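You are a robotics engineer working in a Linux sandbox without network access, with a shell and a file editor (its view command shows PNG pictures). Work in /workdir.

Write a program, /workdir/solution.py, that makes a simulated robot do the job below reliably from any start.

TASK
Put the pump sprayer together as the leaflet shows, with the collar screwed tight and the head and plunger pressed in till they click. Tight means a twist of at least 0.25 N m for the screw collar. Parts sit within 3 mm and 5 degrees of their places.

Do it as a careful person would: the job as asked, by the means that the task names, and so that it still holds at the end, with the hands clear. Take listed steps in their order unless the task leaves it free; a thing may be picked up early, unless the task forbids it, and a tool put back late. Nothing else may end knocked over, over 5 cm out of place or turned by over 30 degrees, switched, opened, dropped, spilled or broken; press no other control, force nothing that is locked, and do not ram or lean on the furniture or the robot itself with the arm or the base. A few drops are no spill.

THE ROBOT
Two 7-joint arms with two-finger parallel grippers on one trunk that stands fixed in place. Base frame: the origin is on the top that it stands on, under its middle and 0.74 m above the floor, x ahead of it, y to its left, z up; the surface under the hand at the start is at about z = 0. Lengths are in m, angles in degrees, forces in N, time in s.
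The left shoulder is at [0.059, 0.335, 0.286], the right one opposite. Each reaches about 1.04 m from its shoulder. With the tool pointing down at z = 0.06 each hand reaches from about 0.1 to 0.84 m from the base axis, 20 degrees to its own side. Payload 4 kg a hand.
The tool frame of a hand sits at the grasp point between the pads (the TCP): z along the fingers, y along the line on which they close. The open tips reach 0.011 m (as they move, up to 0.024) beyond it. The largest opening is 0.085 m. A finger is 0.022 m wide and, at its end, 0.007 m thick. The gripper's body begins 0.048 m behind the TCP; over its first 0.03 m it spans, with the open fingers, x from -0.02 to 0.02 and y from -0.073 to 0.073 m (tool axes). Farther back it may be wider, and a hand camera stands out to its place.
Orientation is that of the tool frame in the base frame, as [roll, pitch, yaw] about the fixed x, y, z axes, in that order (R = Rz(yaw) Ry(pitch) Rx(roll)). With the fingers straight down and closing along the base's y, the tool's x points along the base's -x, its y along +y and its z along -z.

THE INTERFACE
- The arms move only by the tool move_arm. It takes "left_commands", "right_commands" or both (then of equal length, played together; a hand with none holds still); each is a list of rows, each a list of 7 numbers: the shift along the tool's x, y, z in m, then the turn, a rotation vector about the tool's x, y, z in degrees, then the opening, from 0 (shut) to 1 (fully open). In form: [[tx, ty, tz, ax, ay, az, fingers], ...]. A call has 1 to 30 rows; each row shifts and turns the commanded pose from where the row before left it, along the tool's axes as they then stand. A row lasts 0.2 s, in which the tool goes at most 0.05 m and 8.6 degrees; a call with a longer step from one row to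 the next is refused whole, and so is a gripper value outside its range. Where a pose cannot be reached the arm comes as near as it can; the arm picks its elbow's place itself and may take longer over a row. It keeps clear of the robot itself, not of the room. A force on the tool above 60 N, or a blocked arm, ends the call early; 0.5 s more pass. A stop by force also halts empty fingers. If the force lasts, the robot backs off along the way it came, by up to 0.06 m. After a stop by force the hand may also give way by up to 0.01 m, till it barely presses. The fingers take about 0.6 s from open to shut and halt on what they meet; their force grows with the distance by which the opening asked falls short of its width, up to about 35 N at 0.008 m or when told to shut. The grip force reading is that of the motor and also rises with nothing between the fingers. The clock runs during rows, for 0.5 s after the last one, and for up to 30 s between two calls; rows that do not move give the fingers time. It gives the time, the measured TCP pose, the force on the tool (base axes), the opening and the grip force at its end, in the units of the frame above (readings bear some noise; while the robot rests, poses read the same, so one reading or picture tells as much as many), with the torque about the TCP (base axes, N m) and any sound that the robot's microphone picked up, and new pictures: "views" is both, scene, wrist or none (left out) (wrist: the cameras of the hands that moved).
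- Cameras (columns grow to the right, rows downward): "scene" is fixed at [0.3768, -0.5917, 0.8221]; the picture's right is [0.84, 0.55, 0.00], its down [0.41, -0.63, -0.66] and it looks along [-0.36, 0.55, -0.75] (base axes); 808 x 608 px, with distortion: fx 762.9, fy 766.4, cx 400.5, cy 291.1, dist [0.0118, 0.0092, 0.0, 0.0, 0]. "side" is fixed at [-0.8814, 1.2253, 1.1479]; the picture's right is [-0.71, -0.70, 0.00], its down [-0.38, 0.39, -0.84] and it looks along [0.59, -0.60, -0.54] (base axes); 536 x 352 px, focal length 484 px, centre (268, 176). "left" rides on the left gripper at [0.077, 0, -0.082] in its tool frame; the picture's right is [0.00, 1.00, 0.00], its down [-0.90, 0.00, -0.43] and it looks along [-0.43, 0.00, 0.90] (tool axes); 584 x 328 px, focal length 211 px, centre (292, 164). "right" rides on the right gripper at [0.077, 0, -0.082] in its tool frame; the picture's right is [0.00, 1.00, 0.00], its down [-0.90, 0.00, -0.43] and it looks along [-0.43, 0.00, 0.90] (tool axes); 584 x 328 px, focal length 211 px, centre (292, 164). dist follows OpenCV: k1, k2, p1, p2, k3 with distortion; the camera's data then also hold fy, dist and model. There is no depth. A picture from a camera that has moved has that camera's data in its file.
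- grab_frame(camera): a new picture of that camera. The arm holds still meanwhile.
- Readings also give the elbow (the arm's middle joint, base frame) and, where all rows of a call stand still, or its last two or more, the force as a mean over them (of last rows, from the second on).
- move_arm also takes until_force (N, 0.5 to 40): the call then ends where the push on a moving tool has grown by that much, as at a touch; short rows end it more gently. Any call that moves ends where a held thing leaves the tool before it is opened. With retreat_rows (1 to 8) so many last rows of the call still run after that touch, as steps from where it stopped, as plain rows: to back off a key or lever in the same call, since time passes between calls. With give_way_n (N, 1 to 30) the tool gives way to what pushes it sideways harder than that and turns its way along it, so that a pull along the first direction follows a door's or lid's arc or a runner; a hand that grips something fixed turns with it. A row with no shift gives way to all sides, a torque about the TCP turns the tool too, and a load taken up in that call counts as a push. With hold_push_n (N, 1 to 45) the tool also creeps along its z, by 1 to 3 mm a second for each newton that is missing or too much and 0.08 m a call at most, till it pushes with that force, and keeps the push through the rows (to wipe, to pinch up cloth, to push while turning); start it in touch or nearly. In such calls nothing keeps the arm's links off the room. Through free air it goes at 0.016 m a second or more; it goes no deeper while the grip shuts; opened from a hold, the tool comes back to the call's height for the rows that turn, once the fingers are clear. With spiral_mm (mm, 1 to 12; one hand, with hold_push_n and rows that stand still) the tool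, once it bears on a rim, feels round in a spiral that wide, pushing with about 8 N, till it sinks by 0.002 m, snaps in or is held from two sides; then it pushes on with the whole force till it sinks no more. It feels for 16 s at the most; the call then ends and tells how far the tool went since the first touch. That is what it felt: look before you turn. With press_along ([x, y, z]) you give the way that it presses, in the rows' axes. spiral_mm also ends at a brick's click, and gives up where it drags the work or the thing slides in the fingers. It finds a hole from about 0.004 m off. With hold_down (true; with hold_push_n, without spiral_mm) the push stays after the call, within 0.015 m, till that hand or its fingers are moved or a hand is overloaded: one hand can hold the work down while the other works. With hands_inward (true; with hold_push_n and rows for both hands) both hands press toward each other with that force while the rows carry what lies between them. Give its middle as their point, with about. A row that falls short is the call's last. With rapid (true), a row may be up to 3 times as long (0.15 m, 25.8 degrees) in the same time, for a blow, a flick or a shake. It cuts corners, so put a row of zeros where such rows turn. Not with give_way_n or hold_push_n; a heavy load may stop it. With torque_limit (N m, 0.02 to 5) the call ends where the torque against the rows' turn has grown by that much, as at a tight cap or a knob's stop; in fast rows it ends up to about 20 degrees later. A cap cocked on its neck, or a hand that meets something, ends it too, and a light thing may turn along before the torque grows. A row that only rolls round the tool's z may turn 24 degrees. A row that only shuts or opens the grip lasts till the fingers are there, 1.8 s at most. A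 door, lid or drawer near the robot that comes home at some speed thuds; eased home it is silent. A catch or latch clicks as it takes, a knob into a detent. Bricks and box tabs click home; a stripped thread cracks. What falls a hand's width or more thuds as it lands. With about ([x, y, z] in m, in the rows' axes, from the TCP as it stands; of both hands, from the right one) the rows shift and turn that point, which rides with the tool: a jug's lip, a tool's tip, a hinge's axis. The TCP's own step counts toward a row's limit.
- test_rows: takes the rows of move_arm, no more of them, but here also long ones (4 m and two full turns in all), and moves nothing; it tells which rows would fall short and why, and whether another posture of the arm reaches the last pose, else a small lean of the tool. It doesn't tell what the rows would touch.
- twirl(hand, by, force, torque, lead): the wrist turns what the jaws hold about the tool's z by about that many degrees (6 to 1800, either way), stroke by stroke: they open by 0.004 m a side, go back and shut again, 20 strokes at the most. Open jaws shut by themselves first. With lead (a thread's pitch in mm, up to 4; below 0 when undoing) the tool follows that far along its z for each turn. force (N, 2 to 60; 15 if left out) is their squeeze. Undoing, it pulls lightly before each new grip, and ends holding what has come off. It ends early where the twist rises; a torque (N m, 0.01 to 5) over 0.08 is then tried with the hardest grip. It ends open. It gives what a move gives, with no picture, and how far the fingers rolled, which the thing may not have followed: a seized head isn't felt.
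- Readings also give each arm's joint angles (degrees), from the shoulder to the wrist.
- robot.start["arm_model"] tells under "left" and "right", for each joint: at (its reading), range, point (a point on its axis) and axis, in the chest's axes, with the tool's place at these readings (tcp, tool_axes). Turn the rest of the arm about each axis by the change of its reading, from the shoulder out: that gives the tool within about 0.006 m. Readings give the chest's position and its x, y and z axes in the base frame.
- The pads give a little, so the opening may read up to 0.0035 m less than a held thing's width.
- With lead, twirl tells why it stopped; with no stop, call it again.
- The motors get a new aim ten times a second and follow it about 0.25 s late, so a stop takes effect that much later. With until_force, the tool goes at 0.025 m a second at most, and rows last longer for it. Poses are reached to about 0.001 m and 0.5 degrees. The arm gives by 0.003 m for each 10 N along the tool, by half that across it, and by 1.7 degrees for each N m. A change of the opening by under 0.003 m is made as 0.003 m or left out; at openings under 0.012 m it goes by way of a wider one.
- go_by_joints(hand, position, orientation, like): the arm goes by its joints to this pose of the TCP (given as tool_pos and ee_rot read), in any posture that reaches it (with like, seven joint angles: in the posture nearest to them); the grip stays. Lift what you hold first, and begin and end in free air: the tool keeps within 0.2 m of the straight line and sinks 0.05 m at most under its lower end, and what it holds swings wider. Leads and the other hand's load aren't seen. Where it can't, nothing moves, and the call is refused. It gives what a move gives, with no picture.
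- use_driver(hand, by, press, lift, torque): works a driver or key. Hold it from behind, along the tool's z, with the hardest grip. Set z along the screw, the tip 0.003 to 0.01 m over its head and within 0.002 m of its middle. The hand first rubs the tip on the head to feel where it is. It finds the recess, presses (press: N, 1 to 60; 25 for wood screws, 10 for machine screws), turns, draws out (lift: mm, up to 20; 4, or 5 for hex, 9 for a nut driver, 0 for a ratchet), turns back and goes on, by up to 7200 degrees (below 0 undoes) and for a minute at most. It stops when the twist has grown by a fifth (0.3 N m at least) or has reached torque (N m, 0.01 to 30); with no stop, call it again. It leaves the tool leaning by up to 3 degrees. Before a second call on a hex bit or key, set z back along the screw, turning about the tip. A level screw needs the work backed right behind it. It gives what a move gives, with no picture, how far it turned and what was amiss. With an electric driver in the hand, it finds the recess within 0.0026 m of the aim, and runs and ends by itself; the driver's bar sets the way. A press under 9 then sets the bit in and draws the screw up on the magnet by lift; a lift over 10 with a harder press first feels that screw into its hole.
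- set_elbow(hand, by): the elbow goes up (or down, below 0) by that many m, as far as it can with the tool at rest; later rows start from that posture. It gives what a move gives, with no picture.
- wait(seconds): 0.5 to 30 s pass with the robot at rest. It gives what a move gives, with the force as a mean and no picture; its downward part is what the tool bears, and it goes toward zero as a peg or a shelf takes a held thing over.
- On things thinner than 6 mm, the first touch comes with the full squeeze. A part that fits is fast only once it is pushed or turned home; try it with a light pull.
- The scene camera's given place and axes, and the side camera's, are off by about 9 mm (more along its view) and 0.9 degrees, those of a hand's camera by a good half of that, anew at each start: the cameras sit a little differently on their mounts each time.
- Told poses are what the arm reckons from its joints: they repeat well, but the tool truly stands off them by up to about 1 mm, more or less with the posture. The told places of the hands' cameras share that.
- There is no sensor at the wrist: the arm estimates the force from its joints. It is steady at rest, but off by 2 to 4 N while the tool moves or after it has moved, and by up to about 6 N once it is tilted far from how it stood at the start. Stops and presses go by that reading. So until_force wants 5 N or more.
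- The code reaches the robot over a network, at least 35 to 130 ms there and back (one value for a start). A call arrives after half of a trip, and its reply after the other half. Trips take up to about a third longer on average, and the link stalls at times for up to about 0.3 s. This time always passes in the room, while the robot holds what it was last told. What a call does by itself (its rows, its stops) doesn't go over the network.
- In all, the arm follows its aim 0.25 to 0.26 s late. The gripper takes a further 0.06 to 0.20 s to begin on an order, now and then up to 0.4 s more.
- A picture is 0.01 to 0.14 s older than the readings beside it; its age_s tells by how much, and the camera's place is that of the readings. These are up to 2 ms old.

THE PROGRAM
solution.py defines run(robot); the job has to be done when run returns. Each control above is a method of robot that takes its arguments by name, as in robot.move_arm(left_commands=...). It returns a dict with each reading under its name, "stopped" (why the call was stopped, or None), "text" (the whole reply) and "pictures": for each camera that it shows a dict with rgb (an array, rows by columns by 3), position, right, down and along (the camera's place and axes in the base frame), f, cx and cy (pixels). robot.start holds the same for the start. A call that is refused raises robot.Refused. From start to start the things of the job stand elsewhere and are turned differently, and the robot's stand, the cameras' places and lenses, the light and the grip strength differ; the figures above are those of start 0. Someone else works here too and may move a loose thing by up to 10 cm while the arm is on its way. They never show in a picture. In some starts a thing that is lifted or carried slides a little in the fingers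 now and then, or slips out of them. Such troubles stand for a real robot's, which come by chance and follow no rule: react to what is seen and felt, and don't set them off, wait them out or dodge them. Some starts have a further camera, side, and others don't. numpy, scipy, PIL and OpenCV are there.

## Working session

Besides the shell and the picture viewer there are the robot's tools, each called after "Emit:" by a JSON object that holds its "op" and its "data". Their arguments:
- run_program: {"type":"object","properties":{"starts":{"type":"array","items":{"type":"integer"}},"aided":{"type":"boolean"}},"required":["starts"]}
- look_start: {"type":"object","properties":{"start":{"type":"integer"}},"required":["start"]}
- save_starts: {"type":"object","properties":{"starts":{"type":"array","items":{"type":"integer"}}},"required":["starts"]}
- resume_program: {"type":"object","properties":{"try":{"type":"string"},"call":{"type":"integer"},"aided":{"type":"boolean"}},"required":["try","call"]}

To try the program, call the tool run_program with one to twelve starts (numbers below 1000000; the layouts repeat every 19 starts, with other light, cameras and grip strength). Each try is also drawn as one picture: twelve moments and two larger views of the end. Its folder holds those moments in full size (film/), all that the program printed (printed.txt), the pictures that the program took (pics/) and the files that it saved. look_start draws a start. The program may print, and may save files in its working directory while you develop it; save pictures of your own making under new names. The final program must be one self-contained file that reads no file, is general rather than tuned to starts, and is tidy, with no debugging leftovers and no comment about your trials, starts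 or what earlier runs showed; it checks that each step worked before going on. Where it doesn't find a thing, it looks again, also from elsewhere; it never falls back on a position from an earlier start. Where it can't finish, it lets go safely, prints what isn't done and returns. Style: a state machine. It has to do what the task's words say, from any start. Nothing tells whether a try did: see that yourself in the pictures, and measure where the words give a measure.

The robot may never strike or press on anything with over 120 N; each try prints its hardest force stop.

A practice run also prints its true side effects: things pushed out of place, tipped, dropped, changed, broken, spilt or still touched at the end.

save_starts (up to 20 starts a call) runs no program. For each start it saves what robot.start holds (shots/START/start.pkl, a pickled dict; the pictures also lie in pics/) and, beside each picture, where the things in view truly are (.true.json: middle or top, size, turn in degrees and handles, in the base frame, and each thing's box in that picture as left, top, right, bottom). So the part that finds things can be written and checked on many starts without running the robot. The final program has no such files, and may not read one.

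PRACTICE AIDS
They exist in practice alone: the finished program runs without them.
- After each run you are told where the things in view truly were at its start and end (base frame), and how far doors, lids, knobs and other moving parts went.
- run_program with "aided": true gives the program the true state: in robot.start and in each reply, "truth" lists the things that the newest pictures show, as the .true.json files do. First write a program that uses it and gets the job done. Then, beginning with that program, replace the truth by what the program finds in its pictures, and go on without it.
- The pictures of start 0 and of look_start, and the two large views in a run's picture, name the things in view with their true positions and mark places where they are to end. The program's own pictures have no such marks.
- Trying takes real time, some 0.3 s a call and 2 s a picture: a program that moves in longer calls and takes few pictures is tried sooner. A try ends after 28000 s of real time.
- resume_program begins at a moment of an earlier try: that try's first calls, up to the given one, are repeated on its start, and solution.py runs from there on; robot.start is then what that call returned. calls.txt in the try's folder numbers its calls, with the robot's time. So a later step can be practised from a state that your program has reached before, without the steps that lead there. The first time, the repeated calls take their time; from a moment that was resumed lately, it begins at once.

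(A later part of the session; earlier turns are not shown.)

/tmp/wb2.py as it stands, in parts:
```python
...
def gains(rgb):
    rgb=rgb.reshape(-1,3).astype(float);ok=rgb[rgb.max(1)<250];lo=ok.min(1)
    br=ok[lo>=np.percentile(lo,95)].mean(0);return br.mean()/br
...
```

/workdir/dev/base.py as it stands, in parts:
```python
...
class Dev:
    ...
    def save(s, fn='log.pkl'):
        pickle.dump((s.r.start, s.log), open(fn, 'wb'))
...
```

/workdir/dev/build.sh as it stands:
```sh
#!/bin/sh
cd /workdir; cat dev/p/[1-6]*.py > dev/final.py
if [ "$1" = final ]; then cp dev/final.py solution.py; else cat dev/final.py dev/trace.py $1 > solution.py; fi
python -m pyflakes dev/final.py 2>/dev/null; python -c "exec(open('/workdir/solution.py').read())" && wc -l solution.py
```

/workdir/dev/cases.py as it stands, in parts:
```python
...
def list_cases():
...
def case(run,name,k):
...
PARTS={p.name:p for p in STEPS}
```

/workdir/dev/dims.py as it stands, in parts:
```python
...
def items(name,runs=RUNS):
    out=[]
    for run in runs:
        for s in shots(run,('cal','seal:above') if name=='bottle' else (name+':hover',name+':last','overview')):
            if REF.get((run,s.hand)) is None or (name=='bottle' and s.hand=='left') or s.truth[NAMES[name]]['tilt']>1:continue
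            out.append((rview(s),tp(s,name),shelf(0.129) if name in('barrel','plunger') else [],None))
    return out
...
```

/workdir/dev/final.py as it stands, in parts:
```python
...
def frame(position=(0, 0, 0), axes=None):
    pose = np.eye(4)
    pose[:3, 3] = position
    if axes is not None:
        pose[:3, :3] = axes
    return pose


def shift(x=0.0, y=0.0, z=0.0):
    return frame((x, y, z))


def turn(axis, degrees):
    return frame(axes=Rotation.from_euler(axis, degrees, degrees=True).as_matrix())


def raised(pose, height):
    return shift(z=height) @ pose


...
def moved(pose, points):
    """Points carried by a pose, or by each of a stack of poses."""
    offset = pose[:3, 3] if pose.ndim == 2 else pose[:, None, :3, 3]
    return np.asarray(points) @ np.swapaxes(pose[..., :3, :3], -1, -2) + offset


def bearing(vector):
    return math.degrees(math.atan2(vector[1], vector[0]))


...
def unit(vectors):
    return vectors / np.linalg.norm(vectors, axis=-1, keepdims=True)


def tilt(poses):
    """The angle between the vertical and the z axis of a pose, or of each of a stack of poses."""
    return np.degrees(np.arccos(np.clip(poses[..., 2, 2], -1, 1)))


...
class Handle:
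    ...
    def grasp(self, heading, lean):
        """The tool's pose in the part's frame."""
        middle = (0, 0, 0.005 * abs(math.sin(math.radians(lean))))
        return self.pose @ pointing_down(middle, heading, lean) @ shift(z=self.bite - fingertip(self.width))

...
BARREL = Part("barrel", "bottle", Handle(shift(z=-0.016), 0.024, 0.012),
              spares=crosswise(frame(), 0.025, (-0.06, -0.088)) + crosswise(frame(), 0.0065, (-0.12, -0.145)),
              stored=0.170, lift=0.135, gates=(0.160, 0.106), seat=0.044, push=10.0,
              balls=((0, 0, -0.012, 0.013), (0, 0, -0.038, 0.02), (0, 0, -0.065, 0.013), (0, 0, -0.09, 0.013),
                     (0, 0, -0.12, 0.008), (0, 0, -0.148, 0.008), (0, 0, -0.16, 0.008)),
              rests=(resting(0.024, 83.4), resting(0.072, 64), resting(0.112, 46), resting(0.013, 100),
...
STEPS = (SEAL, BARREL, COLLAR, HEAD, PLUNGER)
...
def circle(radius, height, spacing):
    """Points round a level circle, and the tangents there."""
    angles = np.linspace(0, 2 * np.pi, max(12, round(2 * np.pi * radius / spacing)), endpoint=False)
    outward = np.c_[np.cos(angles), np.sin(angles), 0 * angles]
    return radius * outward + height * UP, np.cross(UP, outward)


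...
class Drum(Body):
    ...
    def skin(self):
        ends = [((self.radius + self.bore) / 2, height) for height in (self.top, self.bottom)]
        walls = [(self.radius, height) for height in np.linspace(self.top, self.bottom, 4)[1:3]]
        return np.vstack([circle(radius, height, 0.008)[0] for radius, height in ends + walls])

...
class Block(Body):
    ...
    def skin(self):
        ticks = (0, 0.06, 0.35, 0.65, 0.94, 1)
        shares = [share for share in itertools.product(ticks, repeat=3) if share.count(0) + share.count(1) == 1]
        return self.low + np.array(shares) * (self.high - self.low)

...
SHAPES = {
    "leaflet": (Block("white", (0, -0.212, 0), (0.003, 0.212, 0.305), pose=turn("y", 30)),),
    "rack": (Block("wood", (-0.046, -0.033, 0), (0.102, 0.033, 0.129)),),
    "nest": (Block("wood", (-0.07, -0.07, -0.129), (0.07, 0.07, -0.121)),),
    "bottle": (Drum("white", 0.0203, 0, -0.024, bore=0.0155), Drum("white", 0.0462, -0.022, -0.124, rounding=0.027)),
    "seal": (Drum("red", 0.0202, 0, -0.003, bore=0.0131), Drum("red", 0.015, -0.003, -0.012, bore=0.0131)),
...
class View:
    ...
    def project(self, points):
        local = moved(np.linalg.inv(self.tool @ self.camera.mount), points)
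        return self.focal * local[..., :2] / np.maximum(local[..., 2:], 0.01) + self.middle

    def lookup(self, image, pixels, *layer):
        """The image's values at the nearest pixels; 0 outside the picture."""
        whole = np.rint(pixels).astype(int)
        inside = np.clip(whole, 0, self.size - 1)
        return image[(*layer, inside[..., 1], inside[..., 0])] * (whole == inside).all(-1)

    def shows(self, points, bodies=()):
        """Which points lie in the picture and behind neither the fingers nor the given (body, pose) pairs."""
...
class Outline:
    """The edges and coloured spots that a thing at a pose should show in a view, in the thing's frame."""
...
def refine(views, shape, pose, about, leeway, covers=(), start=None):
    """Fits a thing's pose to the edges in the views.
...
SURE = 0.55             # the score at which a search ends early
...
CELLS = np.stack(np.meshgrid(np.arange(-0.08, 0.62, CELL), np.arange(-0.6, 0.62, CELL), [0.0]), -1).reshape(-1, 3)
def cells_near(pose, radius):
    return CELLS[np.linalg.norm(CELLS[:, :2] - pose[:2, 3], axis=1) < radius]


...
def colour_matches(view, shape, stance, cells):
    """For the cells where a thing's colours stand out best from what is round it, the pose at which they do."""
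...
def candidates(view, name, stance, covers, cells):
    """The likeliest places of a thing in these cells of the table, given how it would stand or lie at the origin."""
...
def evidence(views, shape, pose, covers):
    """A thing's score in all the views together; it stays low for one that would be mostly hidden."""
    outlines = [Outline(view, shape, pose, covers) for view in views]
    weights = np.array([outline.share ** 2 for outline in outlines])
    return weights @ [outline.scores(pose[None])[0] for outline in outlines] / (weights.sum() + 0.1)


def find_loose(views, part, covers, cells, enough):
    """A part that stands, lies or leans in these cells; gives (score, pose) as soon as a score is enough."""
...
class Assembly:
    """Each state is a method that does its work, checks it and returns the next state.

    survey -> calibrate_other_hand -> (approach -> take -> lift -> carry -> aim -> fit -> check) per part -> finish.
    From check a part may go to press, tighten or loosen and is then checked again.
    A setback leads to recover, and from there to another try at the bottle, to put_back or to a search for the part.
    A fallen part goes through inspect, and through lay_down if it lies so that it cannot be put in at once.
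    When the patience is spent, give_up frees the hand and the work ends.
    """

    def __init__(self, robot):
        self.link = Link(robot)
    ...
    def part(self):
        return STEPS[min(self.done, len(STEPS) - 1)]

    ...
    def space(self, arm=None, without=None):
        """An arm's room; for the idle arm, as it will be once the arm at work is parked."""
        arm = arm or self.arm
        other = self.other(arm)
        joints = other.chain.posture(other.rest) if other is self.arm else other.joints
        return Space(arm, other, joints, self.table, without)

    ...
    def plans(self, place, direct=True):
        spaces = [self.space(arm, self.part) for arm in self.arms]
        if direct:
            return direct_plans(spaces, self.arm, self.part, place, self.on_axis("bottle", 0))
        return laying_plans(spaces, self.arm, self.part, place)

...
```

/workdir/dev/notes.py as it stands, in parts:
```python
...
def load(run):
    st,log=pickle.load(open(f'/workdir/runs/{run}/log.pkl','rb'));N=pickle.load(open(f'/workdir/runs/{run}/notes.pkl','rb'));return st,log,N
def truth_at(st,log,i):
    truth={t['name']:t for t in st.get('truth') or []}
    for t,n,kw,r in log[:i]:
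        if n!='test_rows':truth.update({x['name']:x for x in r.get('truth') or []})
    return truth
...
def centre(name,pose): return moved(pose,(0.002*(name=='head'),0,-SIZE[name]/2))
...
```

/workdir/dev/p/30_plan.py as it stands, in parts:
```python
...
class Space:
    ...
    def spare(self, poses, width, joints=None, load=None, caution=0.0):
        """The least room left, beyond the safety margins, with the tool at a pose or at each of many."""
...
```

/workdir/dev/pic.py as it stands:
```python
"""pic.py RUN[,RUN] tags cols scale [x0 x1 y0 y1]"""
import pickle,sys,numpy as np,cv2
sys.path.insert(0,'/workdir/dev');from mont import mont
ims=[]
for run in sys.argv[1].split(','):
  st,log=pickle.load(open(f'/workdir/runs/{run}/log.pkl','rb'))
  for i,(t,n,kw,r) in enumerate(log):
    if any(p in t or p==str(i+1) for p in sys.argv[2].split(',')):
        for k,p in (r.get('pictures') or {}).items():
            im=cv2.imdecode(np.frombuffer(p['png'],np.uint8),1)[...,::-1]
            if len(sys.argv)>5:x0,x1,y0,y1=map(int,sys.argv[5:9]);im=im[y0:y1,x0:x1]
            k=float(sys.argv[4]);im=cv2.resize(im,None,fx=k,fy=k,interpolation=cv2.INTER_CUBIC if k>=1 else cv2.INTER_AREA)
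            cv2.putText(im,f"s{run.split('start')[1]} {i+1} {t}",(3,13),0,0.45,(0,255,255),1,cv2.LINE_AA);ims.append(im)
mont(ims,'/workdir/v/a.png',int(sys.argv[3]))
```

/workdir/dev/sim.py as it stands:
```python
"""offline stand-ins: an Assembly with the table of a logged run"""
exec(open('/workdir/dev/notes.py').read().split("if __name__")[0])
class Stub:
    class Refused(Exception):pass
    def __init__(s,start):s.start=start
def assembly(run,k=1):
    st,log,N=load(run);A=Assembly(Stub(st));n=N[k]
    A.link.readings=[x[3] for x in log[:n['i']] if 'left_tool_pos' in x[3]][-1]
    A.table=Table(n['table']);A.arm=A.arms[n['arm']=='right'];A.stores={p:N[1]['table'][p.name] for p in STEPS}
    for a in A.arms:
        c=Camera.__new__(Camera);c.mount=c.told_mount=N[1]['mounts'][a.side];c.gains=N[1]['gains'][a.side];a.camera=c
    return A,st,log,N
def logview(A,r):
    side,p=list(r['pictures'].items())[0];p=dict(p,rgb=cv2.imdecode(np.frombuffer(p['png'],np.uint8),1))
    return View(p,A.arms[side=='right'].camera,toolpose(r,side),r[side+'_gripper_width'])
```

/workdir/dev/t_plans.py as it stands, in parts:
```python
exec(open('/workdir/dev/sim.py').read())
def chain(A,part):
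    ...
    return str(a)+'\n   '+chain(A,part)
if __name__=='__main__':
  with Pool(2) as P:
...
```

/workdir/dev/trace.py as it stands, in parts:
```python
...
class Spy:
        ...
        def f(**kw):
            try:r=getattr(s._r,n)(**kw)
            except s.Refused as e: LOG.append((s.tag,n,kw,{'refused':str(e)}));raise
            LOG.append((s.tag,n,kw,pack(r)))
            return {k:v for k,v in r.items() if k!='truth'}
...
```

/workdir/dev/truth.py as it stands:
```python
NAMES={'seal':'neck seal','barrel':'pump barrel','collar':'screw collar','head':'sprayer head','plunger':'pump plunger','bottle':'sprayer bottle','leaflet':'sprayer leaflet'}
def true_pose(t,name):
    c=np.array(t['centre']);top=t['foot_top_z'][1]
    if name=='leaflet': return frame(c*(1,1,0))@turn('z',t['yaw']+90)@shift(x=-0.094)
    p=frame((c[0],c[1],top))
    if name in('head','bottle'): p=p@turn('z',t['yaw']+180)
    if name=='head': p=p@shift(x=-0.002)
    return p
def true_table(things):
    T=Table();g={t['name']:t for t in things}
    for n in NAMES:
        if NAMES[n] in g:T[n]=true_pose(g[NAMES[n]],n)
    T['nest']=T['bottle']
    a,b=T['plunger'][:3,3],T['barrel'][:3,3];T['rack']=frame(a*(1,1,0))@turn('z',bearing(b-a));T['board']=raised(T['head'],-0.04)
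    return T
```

```bash
cd /workdir; python dev/pic.py 031_start201 62,64,66 3 0.9; cp v/a.png v/a1.png; python dev/pic.py 031_start206 60,62,64 3 0.9; cp v/a.png v/a2.png; python dev/pic.py 031_start202 164,166,168 3 0.9; cp v/a.png v/a3.png; python dev/pic.py 031_start204 54,56,58 3 0.9; python dev/pic.py 031_start204 barrel:search 3 0.9; python - <<'E'
from PIL import Image
ims=[Image.open(f'/workdir/v/{n}.png') for n in('a1','a2','a3','a')];ims[3]=ims[3].crop((0,0,ims[3].width,ims[0].height))
W=max(i.width for i in ims);o=Image.new('RGB',(W,sum(i.height for i in ims)));y=0
for i in ims:o.paste(i,(0,y));y+=i.height
o.save('/workdir/v/b.png')
E
```

```text
(no output)
```

View /workdir/v/b.png

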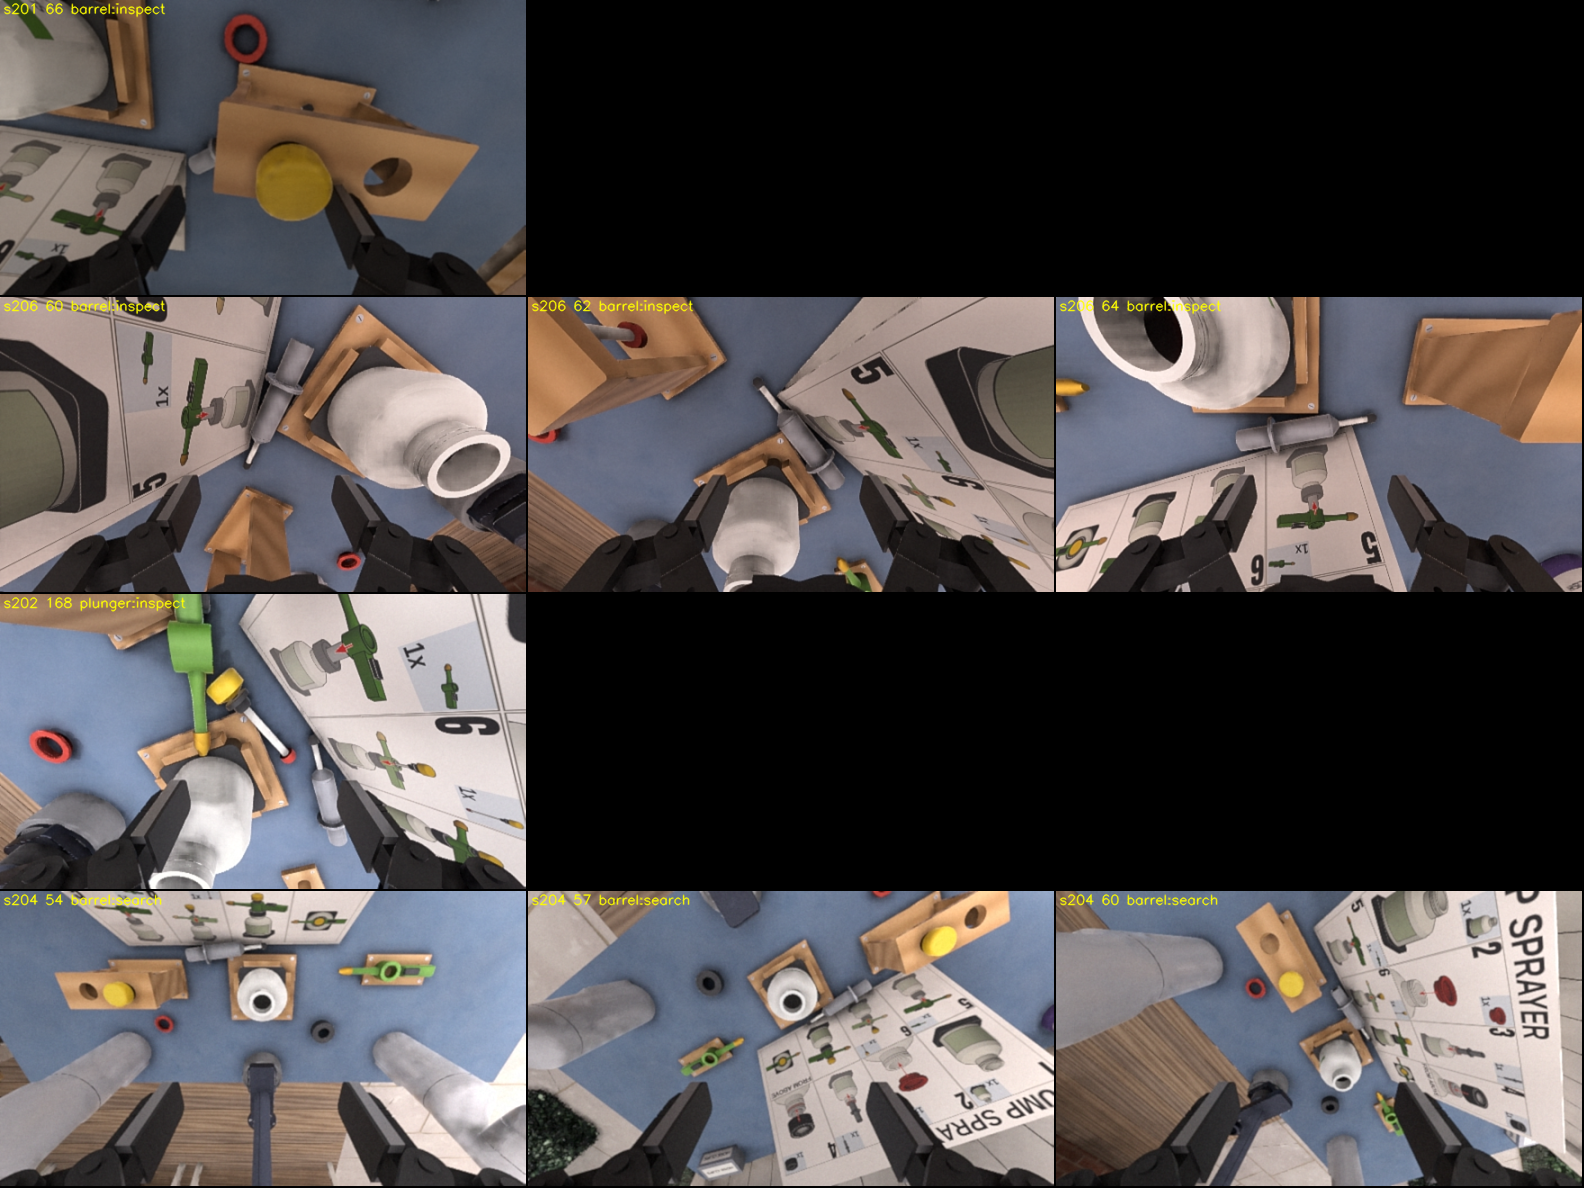

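```bash
cd /workdir; cat > dev/t_tight.py <<'E'
exec(open('/workdir/dev/sim.py').read())
import glob,os
def tight_cases():
    out=[]
    for run in sorted(glob.glob('/workdir/runs/0[23]*_*')):
        run=os.path.basename(run)
        if int(run[:3]) in range(26,30):continue
        try: st,log,N=load(run)
        except Exception: continue
        seen=set()
        for k,n in enumerate(N):
            if n['state']=='approach' and n['err'] and 'no way' in n['err'] and n['part'] not in seen:
                tr=truth_at(st,log,n['i']).get(NAMES[n['part']])
                if tr and np.linalg.norm(centre(n['part'],n['table'][n['part']])-tr['centre'])<0.008: seen.add(n['part']);out.append((run,k,n['part']))
    return out
def best(A,part,handles,extra):
    place=A.table[part.name];space=A.space(A.arm,part);o=[]
    for h in handles:
        c=np.array([h.grasp(*a) for a in itertools.product(h.headings,h.leans)])
        s=np.min([space.spare(raised(place,up)@c,h.width+extra) for up in (0,0.03)],axis=0);o.append('%.0f'%(s.max()*1e3))
    return o
if __name__=='__main__':
  for run,k,name in tight_cases():
    A,st,log,N=assembly(run,k);part=[p for p in STEPS if p.name==name][0];A.done=STEPS.index(part);place=A.table[name]
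    now=next(itertools.chain(A.plans(place),A.plans(place,False)),None) is not None
    print(run,name,centre(name,place).round(3),'t%.0f'%tilt(place),'plan now' if now else 'NONE',best(A,part,[part.handle,*part.spares],0.022),best(A,part,[part.handle,*part.spares],0.010),flush=True)
E
export OMP_NUM_THREADS=1; python dev/t_tight.py
```

```text
024_start202 barrel [0.295 0.03  0.015] t83 plan now ['-4', '-9', '-10', '-3', '2'] ['-1', '-8', '-5', '-4', '2']
024_start204 barrel [0.272 0.093 0.02 ] t79 plan now ['-14', '-8', '2', '8', '-7'] ['-14', '-6', '2', '8', '-5']
025_start205 head [ 0.299 -0.066  0.022] t164 NONE ['-74', '-11', '-3'] ['-74', '-11', '-1']
025_start209 plunger [0.014 0.05  0.013] t85 NONE ['-19', '-20', '-22', '-15'] ['-18', '-17', '-20', '-13']
031_start201 barrel [0.266 0.188 0.02 ] t90 NONE ['-3', '-2', '-20', '-32', '-38'] ['-2', '-4', '-19', '-31', '-38']
031_start202 plunger [0.287 0.052 0.013] t85 NONE ['-17', '-3', '-9', '-10'] ['-14', '-1', '-6', '-10']
031_start206 barrel [0.297 0.06  0.015] t83 NONE ['-4', '-8', '-10', '-6', '-10'] ['-3', '-8', '-8', '-2', '-8']
```

```bash
cd /workdir; python dev/pic.py 031_start204 barrel:inspect 3 1.0; cat dev/t_loose.py; cat dev/cases.py
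```

```text
exec(open('/workdir/dev/cases.py').read())
NV=int(sys.argv[2]) if len(sys.argv)>2 else 2
def job(c):
    A,views,tr=case(*c);name=c[1]
    if tr['centre'][2]>0.08:return
    DBG.clear()
    t=time.process_time();fit,pose=find_loose(views[:NV],PARTS[name],A.table.covers(name),CELLS,SURE);t=time.process_time()-t
    if pose is None:return f'{c} none'
    err=lambda p:np.linalg.norm(centre(name,p)-tr['centre'])*1e3
    f=lambda L,k:'%.2f/%.2f'%(max([x[0] for x in L if err(x[1])<k]+[0]),max([x[0] for x in L if err(x[1])>=max(k,40)]+[0]))
    return f"{c[0][2:3]}{c[0][9:]} {name} t{tr['tilt']} {t:.0f}s -> {fit:.2f} e{err(pose):.0f} t{tilt(pose):.0f}  {f(DBG,10) if DBG else ''}"+('  <<<' if err(pose)>6 or abs(tilt(pose)-tr['tilt'])>8 else '')
if __name__=='__main__':
    with Pool(2) as P:
        for o in P.imap(job,[c for n in sys.argv[1].split(',') for c in list_cases() if c[1]==n]):
            if o:print(o,flush=True)
"""cases of fallen or moved parts: (label, name, views, table, truth)"""
exec(open('/workdir/dev/sim.py').read())
def list_cases():
    out=[]
    for f in sorted(glob.glob('/workdir/runs/022*/notes.pkl')):
        out+=[(f.split('/')[3],n,None) for n in('barrel','plunger','head','collar','seal')]
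    for f in sorted(glob.glob('/workdir/runs/01[89]*/notes.pkl')+glob.glob('/workdir/runs/02[013-9]*/notes.pkl')+glob.glob('/workdir/runs/03*/notes.pkl')):
        N=pickle.load(open(f,'rb'));seen=set()
        for k,n in enumerate(N):
            if n['state']=='search' and n['part'] not in seen: out.append((f.split('/')[3],n['part'],k));seen.add(n['part'])
    return out
def case(run,name,k):
    A,st,log,N=assembly(run)
    if k is None:
        tr=truth_at(st,log,len(log))[NAMES[name]]
        views=[logview(A,r) for t,n,kw,r in log if t=='lookout' and r.get('pictures')]
        for p in STEPS:A.table.pop(p.name)
    else:
        A.table=Table(N[k-1]['table']);tr=truth_at(st,log,N[k]['i'])[NAMES[name]]
        views=[logview(A,r) for t,n,kw,r in log[N[k-1]['i']:N[k]['i']] if r.get('pictures')]
    return A,views,tr
PARTS={p.name:p for p in STEPS}
```

View /workdir/v/a.png

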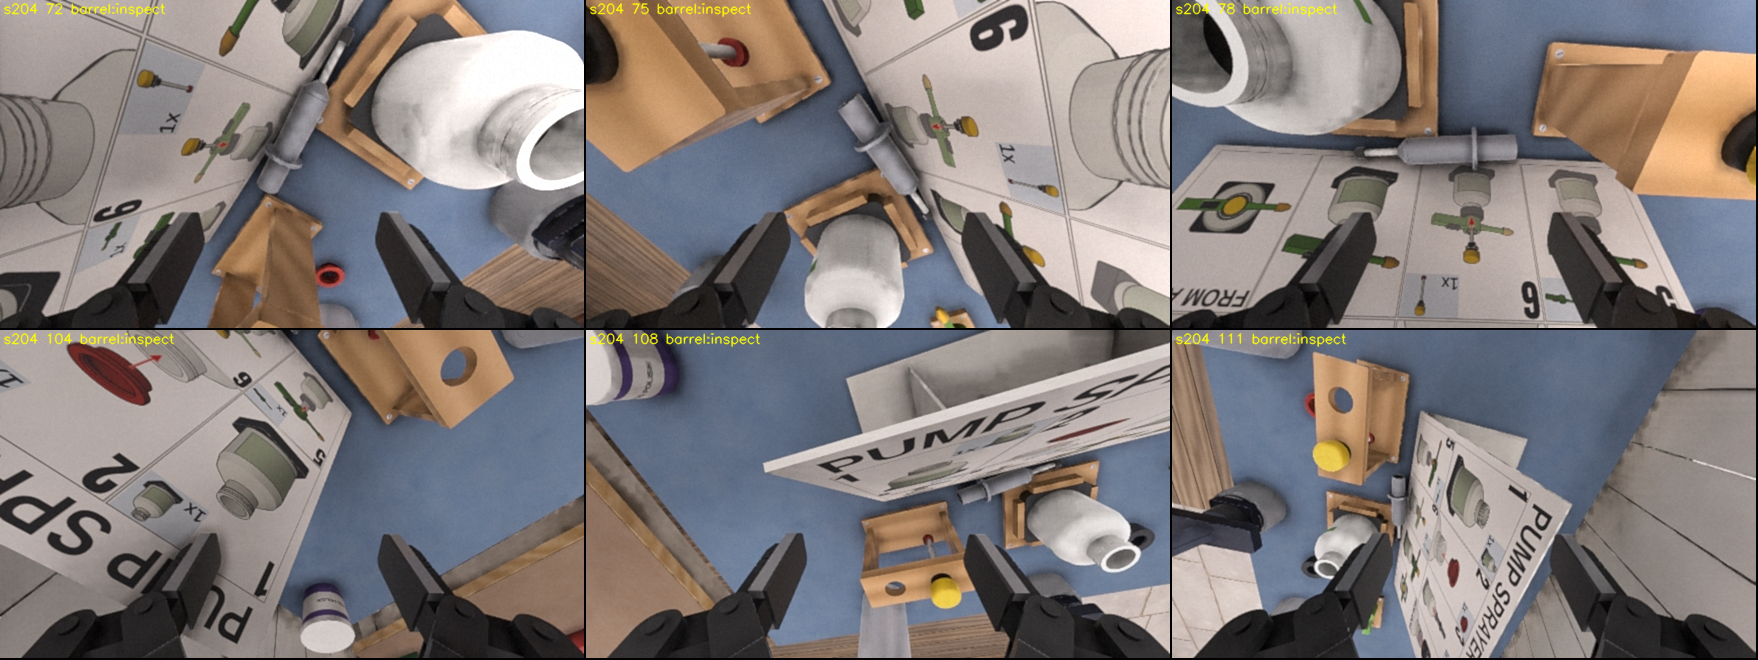

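```bash
cd /workdir; cat > /tmp/t.py <<'E'
exec(open('/workdir/dev/cases.py').read())
run='031_start204';st,log,N=load(run);k=[k for k,n in enumerate(N) if n['i']==78][0]
A,views,tr=case(run,'barrel',k);print(tr)
L=A.table['leaflet'];print('leaflet',L[:3,3].round(3),bearing(L[:3,0]),moved(L@turn('y',30),(0,0,0.1525)).round(3),truth_at(st,log,78)['sprayer leaflet'])
covers=A.table.covers('barrel');shape=SHAPES['barrel']
false=N[k]['table']['barrel'];print(false.round(2),[Outline(v,shape,false,covers).share for v in views],evidence(views,shape,false,covers))
true=frame(tr['centre'])@turn('z',90)@turn('y',88)@shift(z=0.078)
print(evidence(views,shape,true,covers));true=refine(views,shape,true,frame(tr['centre']),[0.01]*3+[10]*3,covers);print(evidence(views,shape,true,covers),centre('barrel',true),tilt(true),[Outline(v,shape,true,covers).share for v in views])
cells=cells_near(frame(tr['centre']),0.13)
for stance in BARREL.rests[:1]+BARREL.rests[3:4]:
  for v in views:
    print([(centre('barrel',p).round(3).tolist(),round(bearing(p[:3,2]))) for p in colour_matches(v,shape,stance,cells)][:5])
    print('   ',[(centre('barrel',p).round(3).tolist(),round(bearing(p[:3,2])),round(evidence(views,shape,p,covers),2)) for p in candidates(v,'barrel',stance,covers,cells)])
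from PIL import Image
Image.fromarray((np.hstack([v.colours['grey'] for v in views])*255).astype(np.uint8)).save('/workdir/v/a.png')
E
export OMP_NUM_THREADS=1; python /tmp/t.py
```

```text
{'name': 'pump barrel', 'centre': [0.288, 0.068, 0.018], 'size': [0.04, 0.04, 0.156], 'yaw': -174.0, 'tilt': 88, 'foot_top_z': [-0.011, 0.048]}
leaflet [0.3  0.06 0.  ] 0.0 [0.376 0.06  0.132] {'name': 'sprayer leaflet', 'centre': [0.394, 0.057, 0.133], 'size': [0.42, 0.193, 0.265], 'yaw': -90.0, 'tilt': 0, 'foot_top_z': [0.0, 0.265]}
[[-0.11  0.01 -0.99  0.3 ]
 [-0.   -1.   -0.01  0.17]
 [-0.99 -0.    0.11  0.02]
 [ 0.    0.    0.    1.  ]] [0.21238938053097345, 0.21176470588235294, 0.21238938053097345] 0.3779038309777795
0.3387768839186755
0.36017014415374854 [0.2868 0.0677 0.0186] 87.94884983737003 [0.640117994100295, 0.7307692307692307, 0.6386292834890965]
[([0.209, 0.027, 0.015], -60), ([0.238, -0.029, 0.015], 82), ([0.275, 0.055, 0.015], -38), ([0.238, -0.013, 0.015], 82), ([0.286, 0.117, 0.015], -82)]
    [([0.183, 0.02, 0.015], -45, np.float64(0.11)), ([0.232, -0.01, 0.015], 88, np.float64(0.12)), ([0.186, 0.023, 0.015], -41, np.float64(0.12)), ([0.312, 0.132, 0.015], -85, np.float64(0.27))]
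[([0.311, 0.171, 0.015], -120), ([0.218, -0.088, 0.015], 68), ([0.311, 0.163, 0.015], -120), ([0.113, 0.021, 0.015], 60), ([0.28, 0.101, 0.015], -90)]
    [([0.218, -0.081, 0.015], 70, np.float64(0.16)), ([0.218, -0.08, 0.015], 70, np.float64(0.15)), ([0.32, 0.196, 0.015], -93, np.float64(0.24)), ([0.286, 0.08, 0.015], -84, np.float64(0.29))]
[([0.205, -0.071, 0.015], 30), ([0.208, 0.01, 0.015], 22), ([0.181, 0.036, 0.015], -15), ([0.195, 0.001, 0.015], 38), ([0.278, 0.141, 0.015], -82)]
    [([0.2, -0.053, 0.015], 22, np.float64(0.14)), ([0.2, -0.05, 0.015], 20, np.float64(0.12)), ([0.281, 0.148, 0.015], -86, np.float64(0.27)), ([0.18, -0.011, 0.015], 27, np.float64(0.19))]
[([0.28, 0.117, 0.027], -90), ([0.244, -0.018, 0.027], 105), ([0.201, 0.013, 0.027], -53), ([0.28, 0.149, 0.027], -90), ([0.24, -0.013, 0.027], 90)]
    [([0.311, 0.167, 0.027], -80, np.float64(0.2)), ([0.232, -0.03, 0.027], 97, np.float64(0.08)), ([0.303, 0.08, 0.027], -90, np.float64(0.25)), ([0.237, -0.009, 0.027], 122, np.float64(0.06))]
[([0.098, 0.026, 0.027], 45), ([0.286, 0.108, 0.027], -82), ([0.244, -0.018, 0.027], 105), ([0.31, 0.171, 0.027], -120), ([0.28, 0.141, 0.027], -90)]
    [([0.068, 0.019, 0.027], 35, np.float64(0.02)), ([0.214, -0.085, 0.027], 67, np.float64(0.12)), ([0.373, 0.157, 0.027], 175, np.float64(0.13)), ([0.305, 0.083, 0.027], -92, np.float64(0.26))]
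[([0.201, 0.011, 0.027], 22), ([0.189, 0.002, 0.027], 30), ([0.204, 0.026, 0.027], -7), ([0.206, -0.06, 0.027], 15), ([0.192, -0.029, 0.027], 90)]
    [([0.222, -0.033, 0.027], 107, np.float64(0.1)), ([0.17, -0.016, 0.027], 25, np.float64(0.0)), ([0.282, 0.147, 0.027], -83, np.float64(0.21)), ([0.291, 0.084, 0.027], -81, np.float64(0.32))]
```

View /workdir/v/a.png

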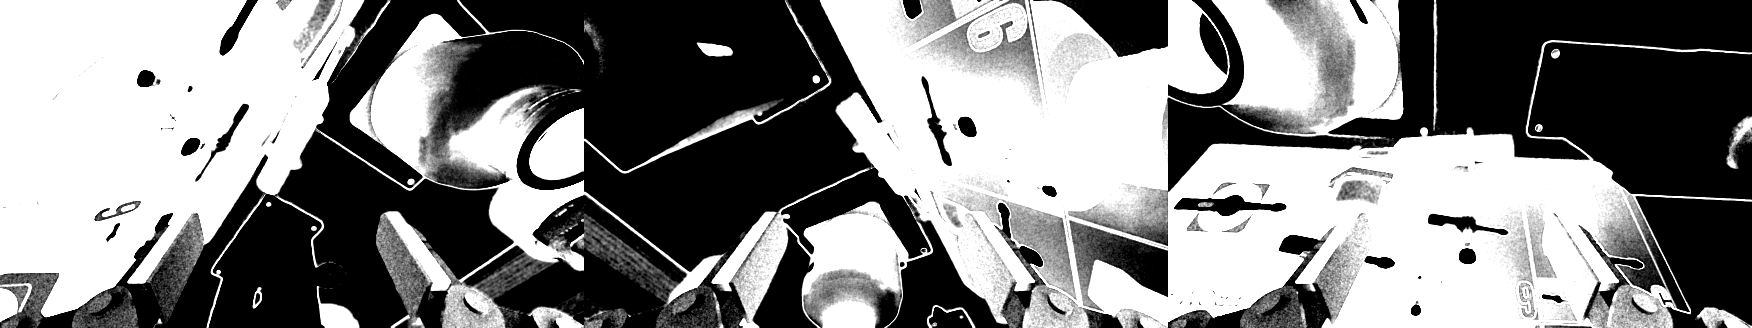

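```bash
cd /workdir; cat > /tmp/t.py <<'E'
exec(open('/workdir/dev/cases.py').read())
def job(run):
    A,st,log,N=assembly(run);o={k:[] for k in('barrel','leaflet','bottle')}
    for t,n,kw,r in log[:N[1]['i']]:
        if not r.get('pictures'):continue
        v=logview(A,r);p=list(r['pictures'].values())[0];rgb=cv2.imdecode(np.frombuffer(p['png'],np.uint8),1)
        rgb=np.minimum(rgb*v.camera.gains,255*v.camera.gains.min()).astype(np.float32);R,G,B=np.log(cv2.GaussianBlur(rgb,(0,0),0.7)+8).transpose(2,0,1)
        for k in o:
            pose=A.table[k];body=SHAPES[k][0 if k!='bottle' else 1]
            pts=body.skin() if k!='leaflet' else np.array([(0,y,z) for y in np.linspace(-.19,.19,20) for z in np.linspace(0.01,0.15,8)])
            if k=='barrel':pts=np.vstack([circle(0.0115,h,0.003)[0] for h in(-0.008,-0.016,-0.024)])
            eye=moved(np.linalg.inv(pose@body.pose),v.eye)
            if k!='leaflet':pts=pts[(unit(pts*(1,1,0))*unit(eye-pts)).sum(1)>0.3]
            P=moved(pose@body.pose,pts);P=P[v.shows(P,[c for c in A.table.covers(k) if k!='barrel' or c[0].colour!='wood'])] if len(P) else P
            if len(P):
                px=v.project(P);g=v.lookup(v.colours['grey'],px)>0.5;o[k]+=list(v.lookup(B-R,px)[g])
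    return run[3:]+''.join(' %s %s'%(k,np.percentile(x,[10,50,90]).round(2) if len(x)>5 else '-') for k,x in o.items())
with Pool(2) as P:
    for o in P.imap(job,[f.split('/')[3] for f in sorted(glob.glob('/workdir/runs/030*/notes.pkl')+glob.glob('/workdir/runs/025*/notes.pkl'))]):print(o)
E
export OMP_NUM_THREADS=1; python /tmp/t.py
```

```text
_start200 barrel [-0.03  0.02  0.05] leaflet [-0.06 -0.02  0.  ] bottle [-0.01  0.01  0.03]
_start201 barrel [-0.02  0.03  0.05] leaflet [-0.06 -0.03 -0.01] bottle [0.01 0.02 0.03]
_start202 barrel [-0.03  0.01  0.05] leaflet [-0.05 -0.02 -0.  ] bottle -
_start203 barrel [-0.06  0.04  0.07] leaflet [-0.04 -0.    0.03] bottle [0.02 0.03 0.05]
_start204 barrel [-0.05  0.02  0.05] leaflet [-0.06 -0.03 -0.01] bottle -
_start205 barrel [-0.02  0.01  0.04] leaflet [-0.06 -0.03 -0.02] bottle -
_start206 barrel [-0.05 -0.01  0.01] leaflet [-0.07 -0.04 -0.01] bottle -
_start207 barrel [-0.05  0.02  0.05] leaflet [-0.05 -0.02 -0.01] bottle [-0.01  0.02  0.03]
_start208 barrel [-0.02  0.02  0.05] leaflet [-0.06 -0.03 -0.01] bottle -
_start209 barrel [-0.07 -0.02  0.02] leaflet [-0.1  -0.06 -0.03] bottle [-0.04 -0.01  0.  ]
_start210 barrel [0.01 0.06 0.08] leaflet [-0.02 -0.    0.02] bottle [0.03 0.04 0.05]
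_start211 barrel [-0.06 -0.02  0.01] leaflet [-0.08 -0.05 -0.02] bottle [-0.04 -0.02 -0.01]
_start300 barrel [-0.06 -0.    0.03] leaflet [-0.07 -0.04 -0.01] bottle [-0.01  0.    0.02]
_start301 barrel [-0.1  -0.07 -0.03] leaflet [-0.14 -0.09 -0.03] bottle [-0.1  -0.06 -0.06]
_start302 barrel [-0.05 -0.01  0.04] leaflet [-0.08 -0.05  0.  ] bottle [-0.04 -0.02  0.03]
_start303 barrel [-0.06 -0.01  0.02] leaflet [-0.08 -0.06 -0.03] bottle -
_start304 barrel [-0.06  0.03  0.07] leaflet [-0.05 -0.02 -0.01] bottle -
_start305 barrel [-0.03  0.01  0.04] leaflet [-0.06 -0.03 -0.02] bottle -
_start306 barrel [-0.06 -0.    0.03] leaflet [-0.07 -0.03 -0.  ] bottle [-0.01 -0.    0.02]
_start307 barrel [-0.05  0.02  0.04] leaflet [-0.05 -0.03 -0.02] bottle [0.   0.02 0.03]
_start308 barrel [-0.03  0.02  0.05] leaflet [-0.05 -0.02 -0.01] bottle -
_start309 barrel [-0.04  0.    0.03] leaflet [-0.08 -0.03 -0.01] bottle [-0.03 -0.    0.03]
_start310 barrel [-0.06  0.01  0.04] leaflet [-0.06 -0.03 -0.01] bottle -
_start311 barrel [-0.06 -0.02  0.01] leaflet [-0.08 -0.05 -0.03] bottle [-0.04 -0.03 -0.01]
```

```bash
cd /workdir; cat > dev/t_loose.py <<'E'
"""t_loose.py parts [far|near] : find_loose on logged views against the truth"""
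exec(open('/workdir/dev/cases.py').read())
mode=sys.argv[2]
def near_cases():
    out=[]
    for f in sorted(glob.glob('/workdir/runs/02[3-5]*/notes.pkl')+glob.glob('/workdir/runs/03*/notes.pkl')):
        N=pickle.load(open(f,'rb'));seen=set()
        for k,n in enumerate(N):
            if n['state']=='inspect' and n['part'] not in seen and 'room' not in (n['err'] or ''): out.append((f.split('/')[3],n['part'],k));seen.add(n['part'])
    return out
def job(c):
    A,views,tr=case(*c);name=c[1]
    if tr['centre'][2]>0.08 or tr['centre'][0]>0.6 or not views:return
    t=time.process_time()
    if mode=='far': fit,pose=find_loose(views[:2],PARTS[name],A.table.covers(name),CELLS,SURE)
    else: fit,pose=find_loose(views,PARTS[name],A.table.covers(name),cells_near(frame(tr['centre']),0.13),1.0)
    t=time.process_time()-t
    if pose is None:return f'{c} none <<<'
    err=np.linalg.norm(centre(name,pose)-tr['centre'])*1e3
    return f"{c[0][1:3]}.{c[0][9:]} {name} t{tr['tilt']} {t:.0f}s -> {fit:.2f} e{err:.0f} t{tilt(pose):.0f}"+('  <<<' if err>6 or abs(tilt(pose)-tr['tilt'])>8 else '')
if __name__=='__main__':
    with Pool(2) as P:
        for o in P.imap(job,[c for n in sys.argv[1].split(',') for c in (list_cases() if mode=='far' else near_cases()) if c[1]==n]):
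            if o:print(o,flush=True)
E
head -5 dev/data.py; export OMP_NUM_THREADS=1; dev/build.sh; (python dev/t_loose.py barrel,head,plunger near > /tmp/near0.txt; python dev/t_loose.py barrel,head,plunger far > /tmp/far0.txt) & sleep 570; cat /tmp/near0.txt
```

```text
import glob,pickle,sys,time,os
os.environ['OMP_NUM_THREADS']='1'
for f in sorted(glob.glob('/workdir/dev/p/[1-6]*.py'))+['/workdir/dev/truth.py']:exec(open(f).read())
sys.path.insert(0,'/workdir/dev');from mont import mont
from multiprocessing import Pool
1745 solution.py
23.201 barrel t83 3s -> 0.22 e157 t83  <<<
23.202 barrel t83 18s -> 0.54 e1 t83
('023_start203', 'barrel', 18) none <<<
23.205 barrel t84 9s -> 0.44 e2 t83
24.200 barrel t83 29s -> 0.58 e1 t83
24.202 barrel t83 39s -> 0.67 e1 t83
24.203 barrel t83 27s -> 0.63 e1 t83
24.204 barrel t79 38s -> 0.66 e2 t79
24.205 barrel t92 33s -> 0.44 e2 t92
30.303 barrel t83 39s -> 0.65 e1 t83
31.200 barrel t83 30s -> 0.63 e2 t83
31.201 barrel t92 24s -> 0.59 e1 t90
31.202 barrel t87 23s -> 0.68 e1 t87
31.203 barrel t83 38s -> 0.60 e1 t83
31.204 barrel t88 38s -> 0.36 e19 t100  <<<
31.206 barrel t84 33s -> 0.68 e1 t83
31.207 barrel t83 36s -> 0.69 e1 t83
25.205 head t164 30s -> 0.72 e2 t164
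30.305 head t106 29s -> 0.48 e5 t174  <<<
31.200 head t90 28s -> 0.57 e2 t90
31.201 head t101 26s -> 0.66 e1 t98
31.202 head t90 31s -> 0.58 e1 t87
31.203 head t180 28s -> 0.70 e1 t180
31.204 head t4 28s -> 0.77 e1 t4
31.205 head t4 18s -> 0.80 e2 t0
31.206 head t4 31s -> 0.80 e1 t4
25.201 plunger t85 8s -> 0.68 e2 t85
25.202 plunger t85 10s -> 0.53 e0 t85
25.209 plunger t85 9s -> 0.58 e2 t85
31.200 plunger t0 9s -> 0.86 e2 t0
31.202 plunger t85 13s -> 0.62 e2 t85
31.203 plunger t0 9s -> 0.85 e0 t0
31.204 plunger t0 12s -> 0.88 e1 t0
31.205 plunger t50 10s -> 0.62 e2 t50
31.206 plunger t0 10s -> 0.86 e1 t0
31.207 plunger t85 8s -> 0.54 e1 t85
```

```bash
cd /workdir; sleep 420; cat /tmp/far0.txt; pgrep -f t_loose | wc -l
```

```text
22.200 barrel t83 18s -> 0.51 e3 t83
22.201 barrel t84 19s -> 0.48 e0 t83
22.202 barrel t83 3s -> 0.64 e2 t83
22.203 barrel t83 18s -> 0.44 e3 t83
22.204 barrel t83 18s -> 0.39 e1365 t10  <<<
22.205 barrel t83 18s -> 0.44 e7 t78  <<<
22.206 barrel t87 3s -> 0.58 e4 t83
22.207 barrel t84 19s -> 0.55 e2 t83
21.135 barrel t50 21s -> 0.61 e1 t51
23.201 barrel t83 20s -> 0.48 e12 t91  <<<
23.202 barrel t83 20s -> 0.49 e285 t83  <<<
23.203 barrel t83 20s -> 0.51 e2 t83
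23.205 barrel t84 3s -> 0.60 e1 t83
24.200 barrel t83 19s -> 0.49 e1 t83
24.202 barrel t83 3s -> 0.62 e2 t83
24.204 barrel t79 3s -> 0.57 e4 t83
24.205 barrel t92 21s -> 0.51 e7 t83  <<<
30.303 barrel t83 3s -> 0.58 e1 t83
31.200 barrel t83 3s -> 0.61 e3 t83
31.201 barrel t92 11s -> 0.63 e6 t100  <<<
31.202 barrel t87 3s -> 0.62 e3 t83
31.203 barrel t83 19s -> 0.48 e3 t83
31.204 barrel t88 19s -> 0.41 e547 t46  <<<
31.206 barrel t84 20s -> 0.58 e1 t85
31.207 barrel t83 3s -> 0.56 e1 t83
22.200 head t90 3s -> 0.64 e2 t90
22.201 head t56 8s -> 0.49 e6 t155  <<<
22.202 head t90 3s -> 0.69 e1 t90
22.203 head t90 3s -> 0.65 e2 t90
22.204 head t5 1s -> 0.62 e13 t0  <<<
22.205 head t4 1s -> 0.72 e2 t0
22.206 head t180 6s -> 0.76 e1 t180
22.207 head t90 7s -> 0.55 e5 t173  <<<
25.205 head t164 8s -> 0.70 e6 t180  <<<
25.208 head t0 1s -> 0.60 e10 t0  <<<
30.305 head t106 3s -> 0.56 e6 t90  <<<
31.200 head t90 6s -> 0.50 e10 t171  <<<
31.201 head t101 7s -> 0.52 e4 t177  <<<
31.202 head t90 3s -> 0.56 e6 t90  <<<
31.203 head t0 1s -> 0.57 e11 t0  <<<
31.204 head t4 2s -> 0.57 e13 t0  <<<
31.205 head t4 1s -> 0.66 e2 t0
31.206 head t4 2s -> 0.78 e2 t0
31.207 head t4 2s -> 0.11 e19 t0  <<<
22.200 plunger t85 3s -> 0.50 e0 t85
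22.201 plunger t90 4s -> 0.49 e6 t91
22.202 plunger t0 1s -> 0.67 e1 t0
22.203 plunger t0 1s -> 0.69 e0 t0
22.204 plunger t50 4s -> 0.54 e5 t47
22.205 plunger t85 1s -> 0.56 e1 t85
22.206 plunger t85 3s -> 0.45 e3 t85
22.207 plunger t85 1s -> 0.55 e1 t85
25.201 plunger t85 1s -> 0.58 e2 t85
25.202 plunger t85 1s -> 0.57 e2 t85
25.209 plunger t85 5s -> 0.52 e3 t83
31.200 plunger t0 1s -> 0.79 e2 t0
31.202 plunger t85 1s -> 0.61 e2 t85
31.203 plunger t0 1s -> 0.64 e0 t0
31.204 plunger t0 2s -> 0.70 e1 t0
31.205 plunger t50 4s -> 0.58 e3 t47
31.206 plunger t0 2s -> 0.75 e2 t0
31.207 plunger t85 5s -> 0.51 e1 t85
0
```

```bash
cd /workdir; ls; ls dev dev/p; wc -l dev/p/*; cat dev/build.sh
```

```text
dev
pics
rect_leaf.py
runs
shots
solution.py
start0
v
dev:
autofit.py
base.py
build.sh
cal1.py
calls.py
cases.py
data.py
dims.py
e1.py
e10.py
e2.py
e3.py
e4.py
e5.py
e6.py
e7.py
e8.py
e9.py
e_drop.py
final.py
geo1.py
held.py
kin.py
logger.py
mont.py
notes.py
offline.py
p
p_old
p_v2
pic.py
refcal.py
refmounts.pkl
resume.py
selfmounts.pkl
show.py
sim.py
t1.py
t_cal.py
t_cal2.py
t_fallen.py
t_lean.py
t_loose.py
t_plan.py
t_plans.py
t_route.py
t_search.py
t_sight.py
t_survey.py
t_tight.py
t_track.py
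trace.py
truth.py
x_drop.py
x_drop2.py

dev/p:
10_geometry.py
15_parts.py
20_arm.py
30_plan.py
40_shapes.py
45_vision.py
50_finding.py
60_machine.py
  223 dev/p/10_geometry.py
  108 dev/p/15_parts.py
  121 dev/p/20_arm.py
  240 dev/p/30_plan.py
  129 dev/p/40_shapes.py
  204 dev/p/45_vision.py
  188 dev/p/50_finding.py
  482 dev/p/60_machine.py
 1695 total
#!/bin/sh
cd /workdir; cat dev/p/[1-6]*.py > dev/final.py
if [ "$1" = final ]; then cp dev/final.py solution.py; else cat dev/final.py dev/trace.py $1 > solution.py; fi
python -m pyflakes dev/final.py 2>/dev/null; python -c "exec(open('/workdir/solution.py').read())" && wc -l solution.py
```

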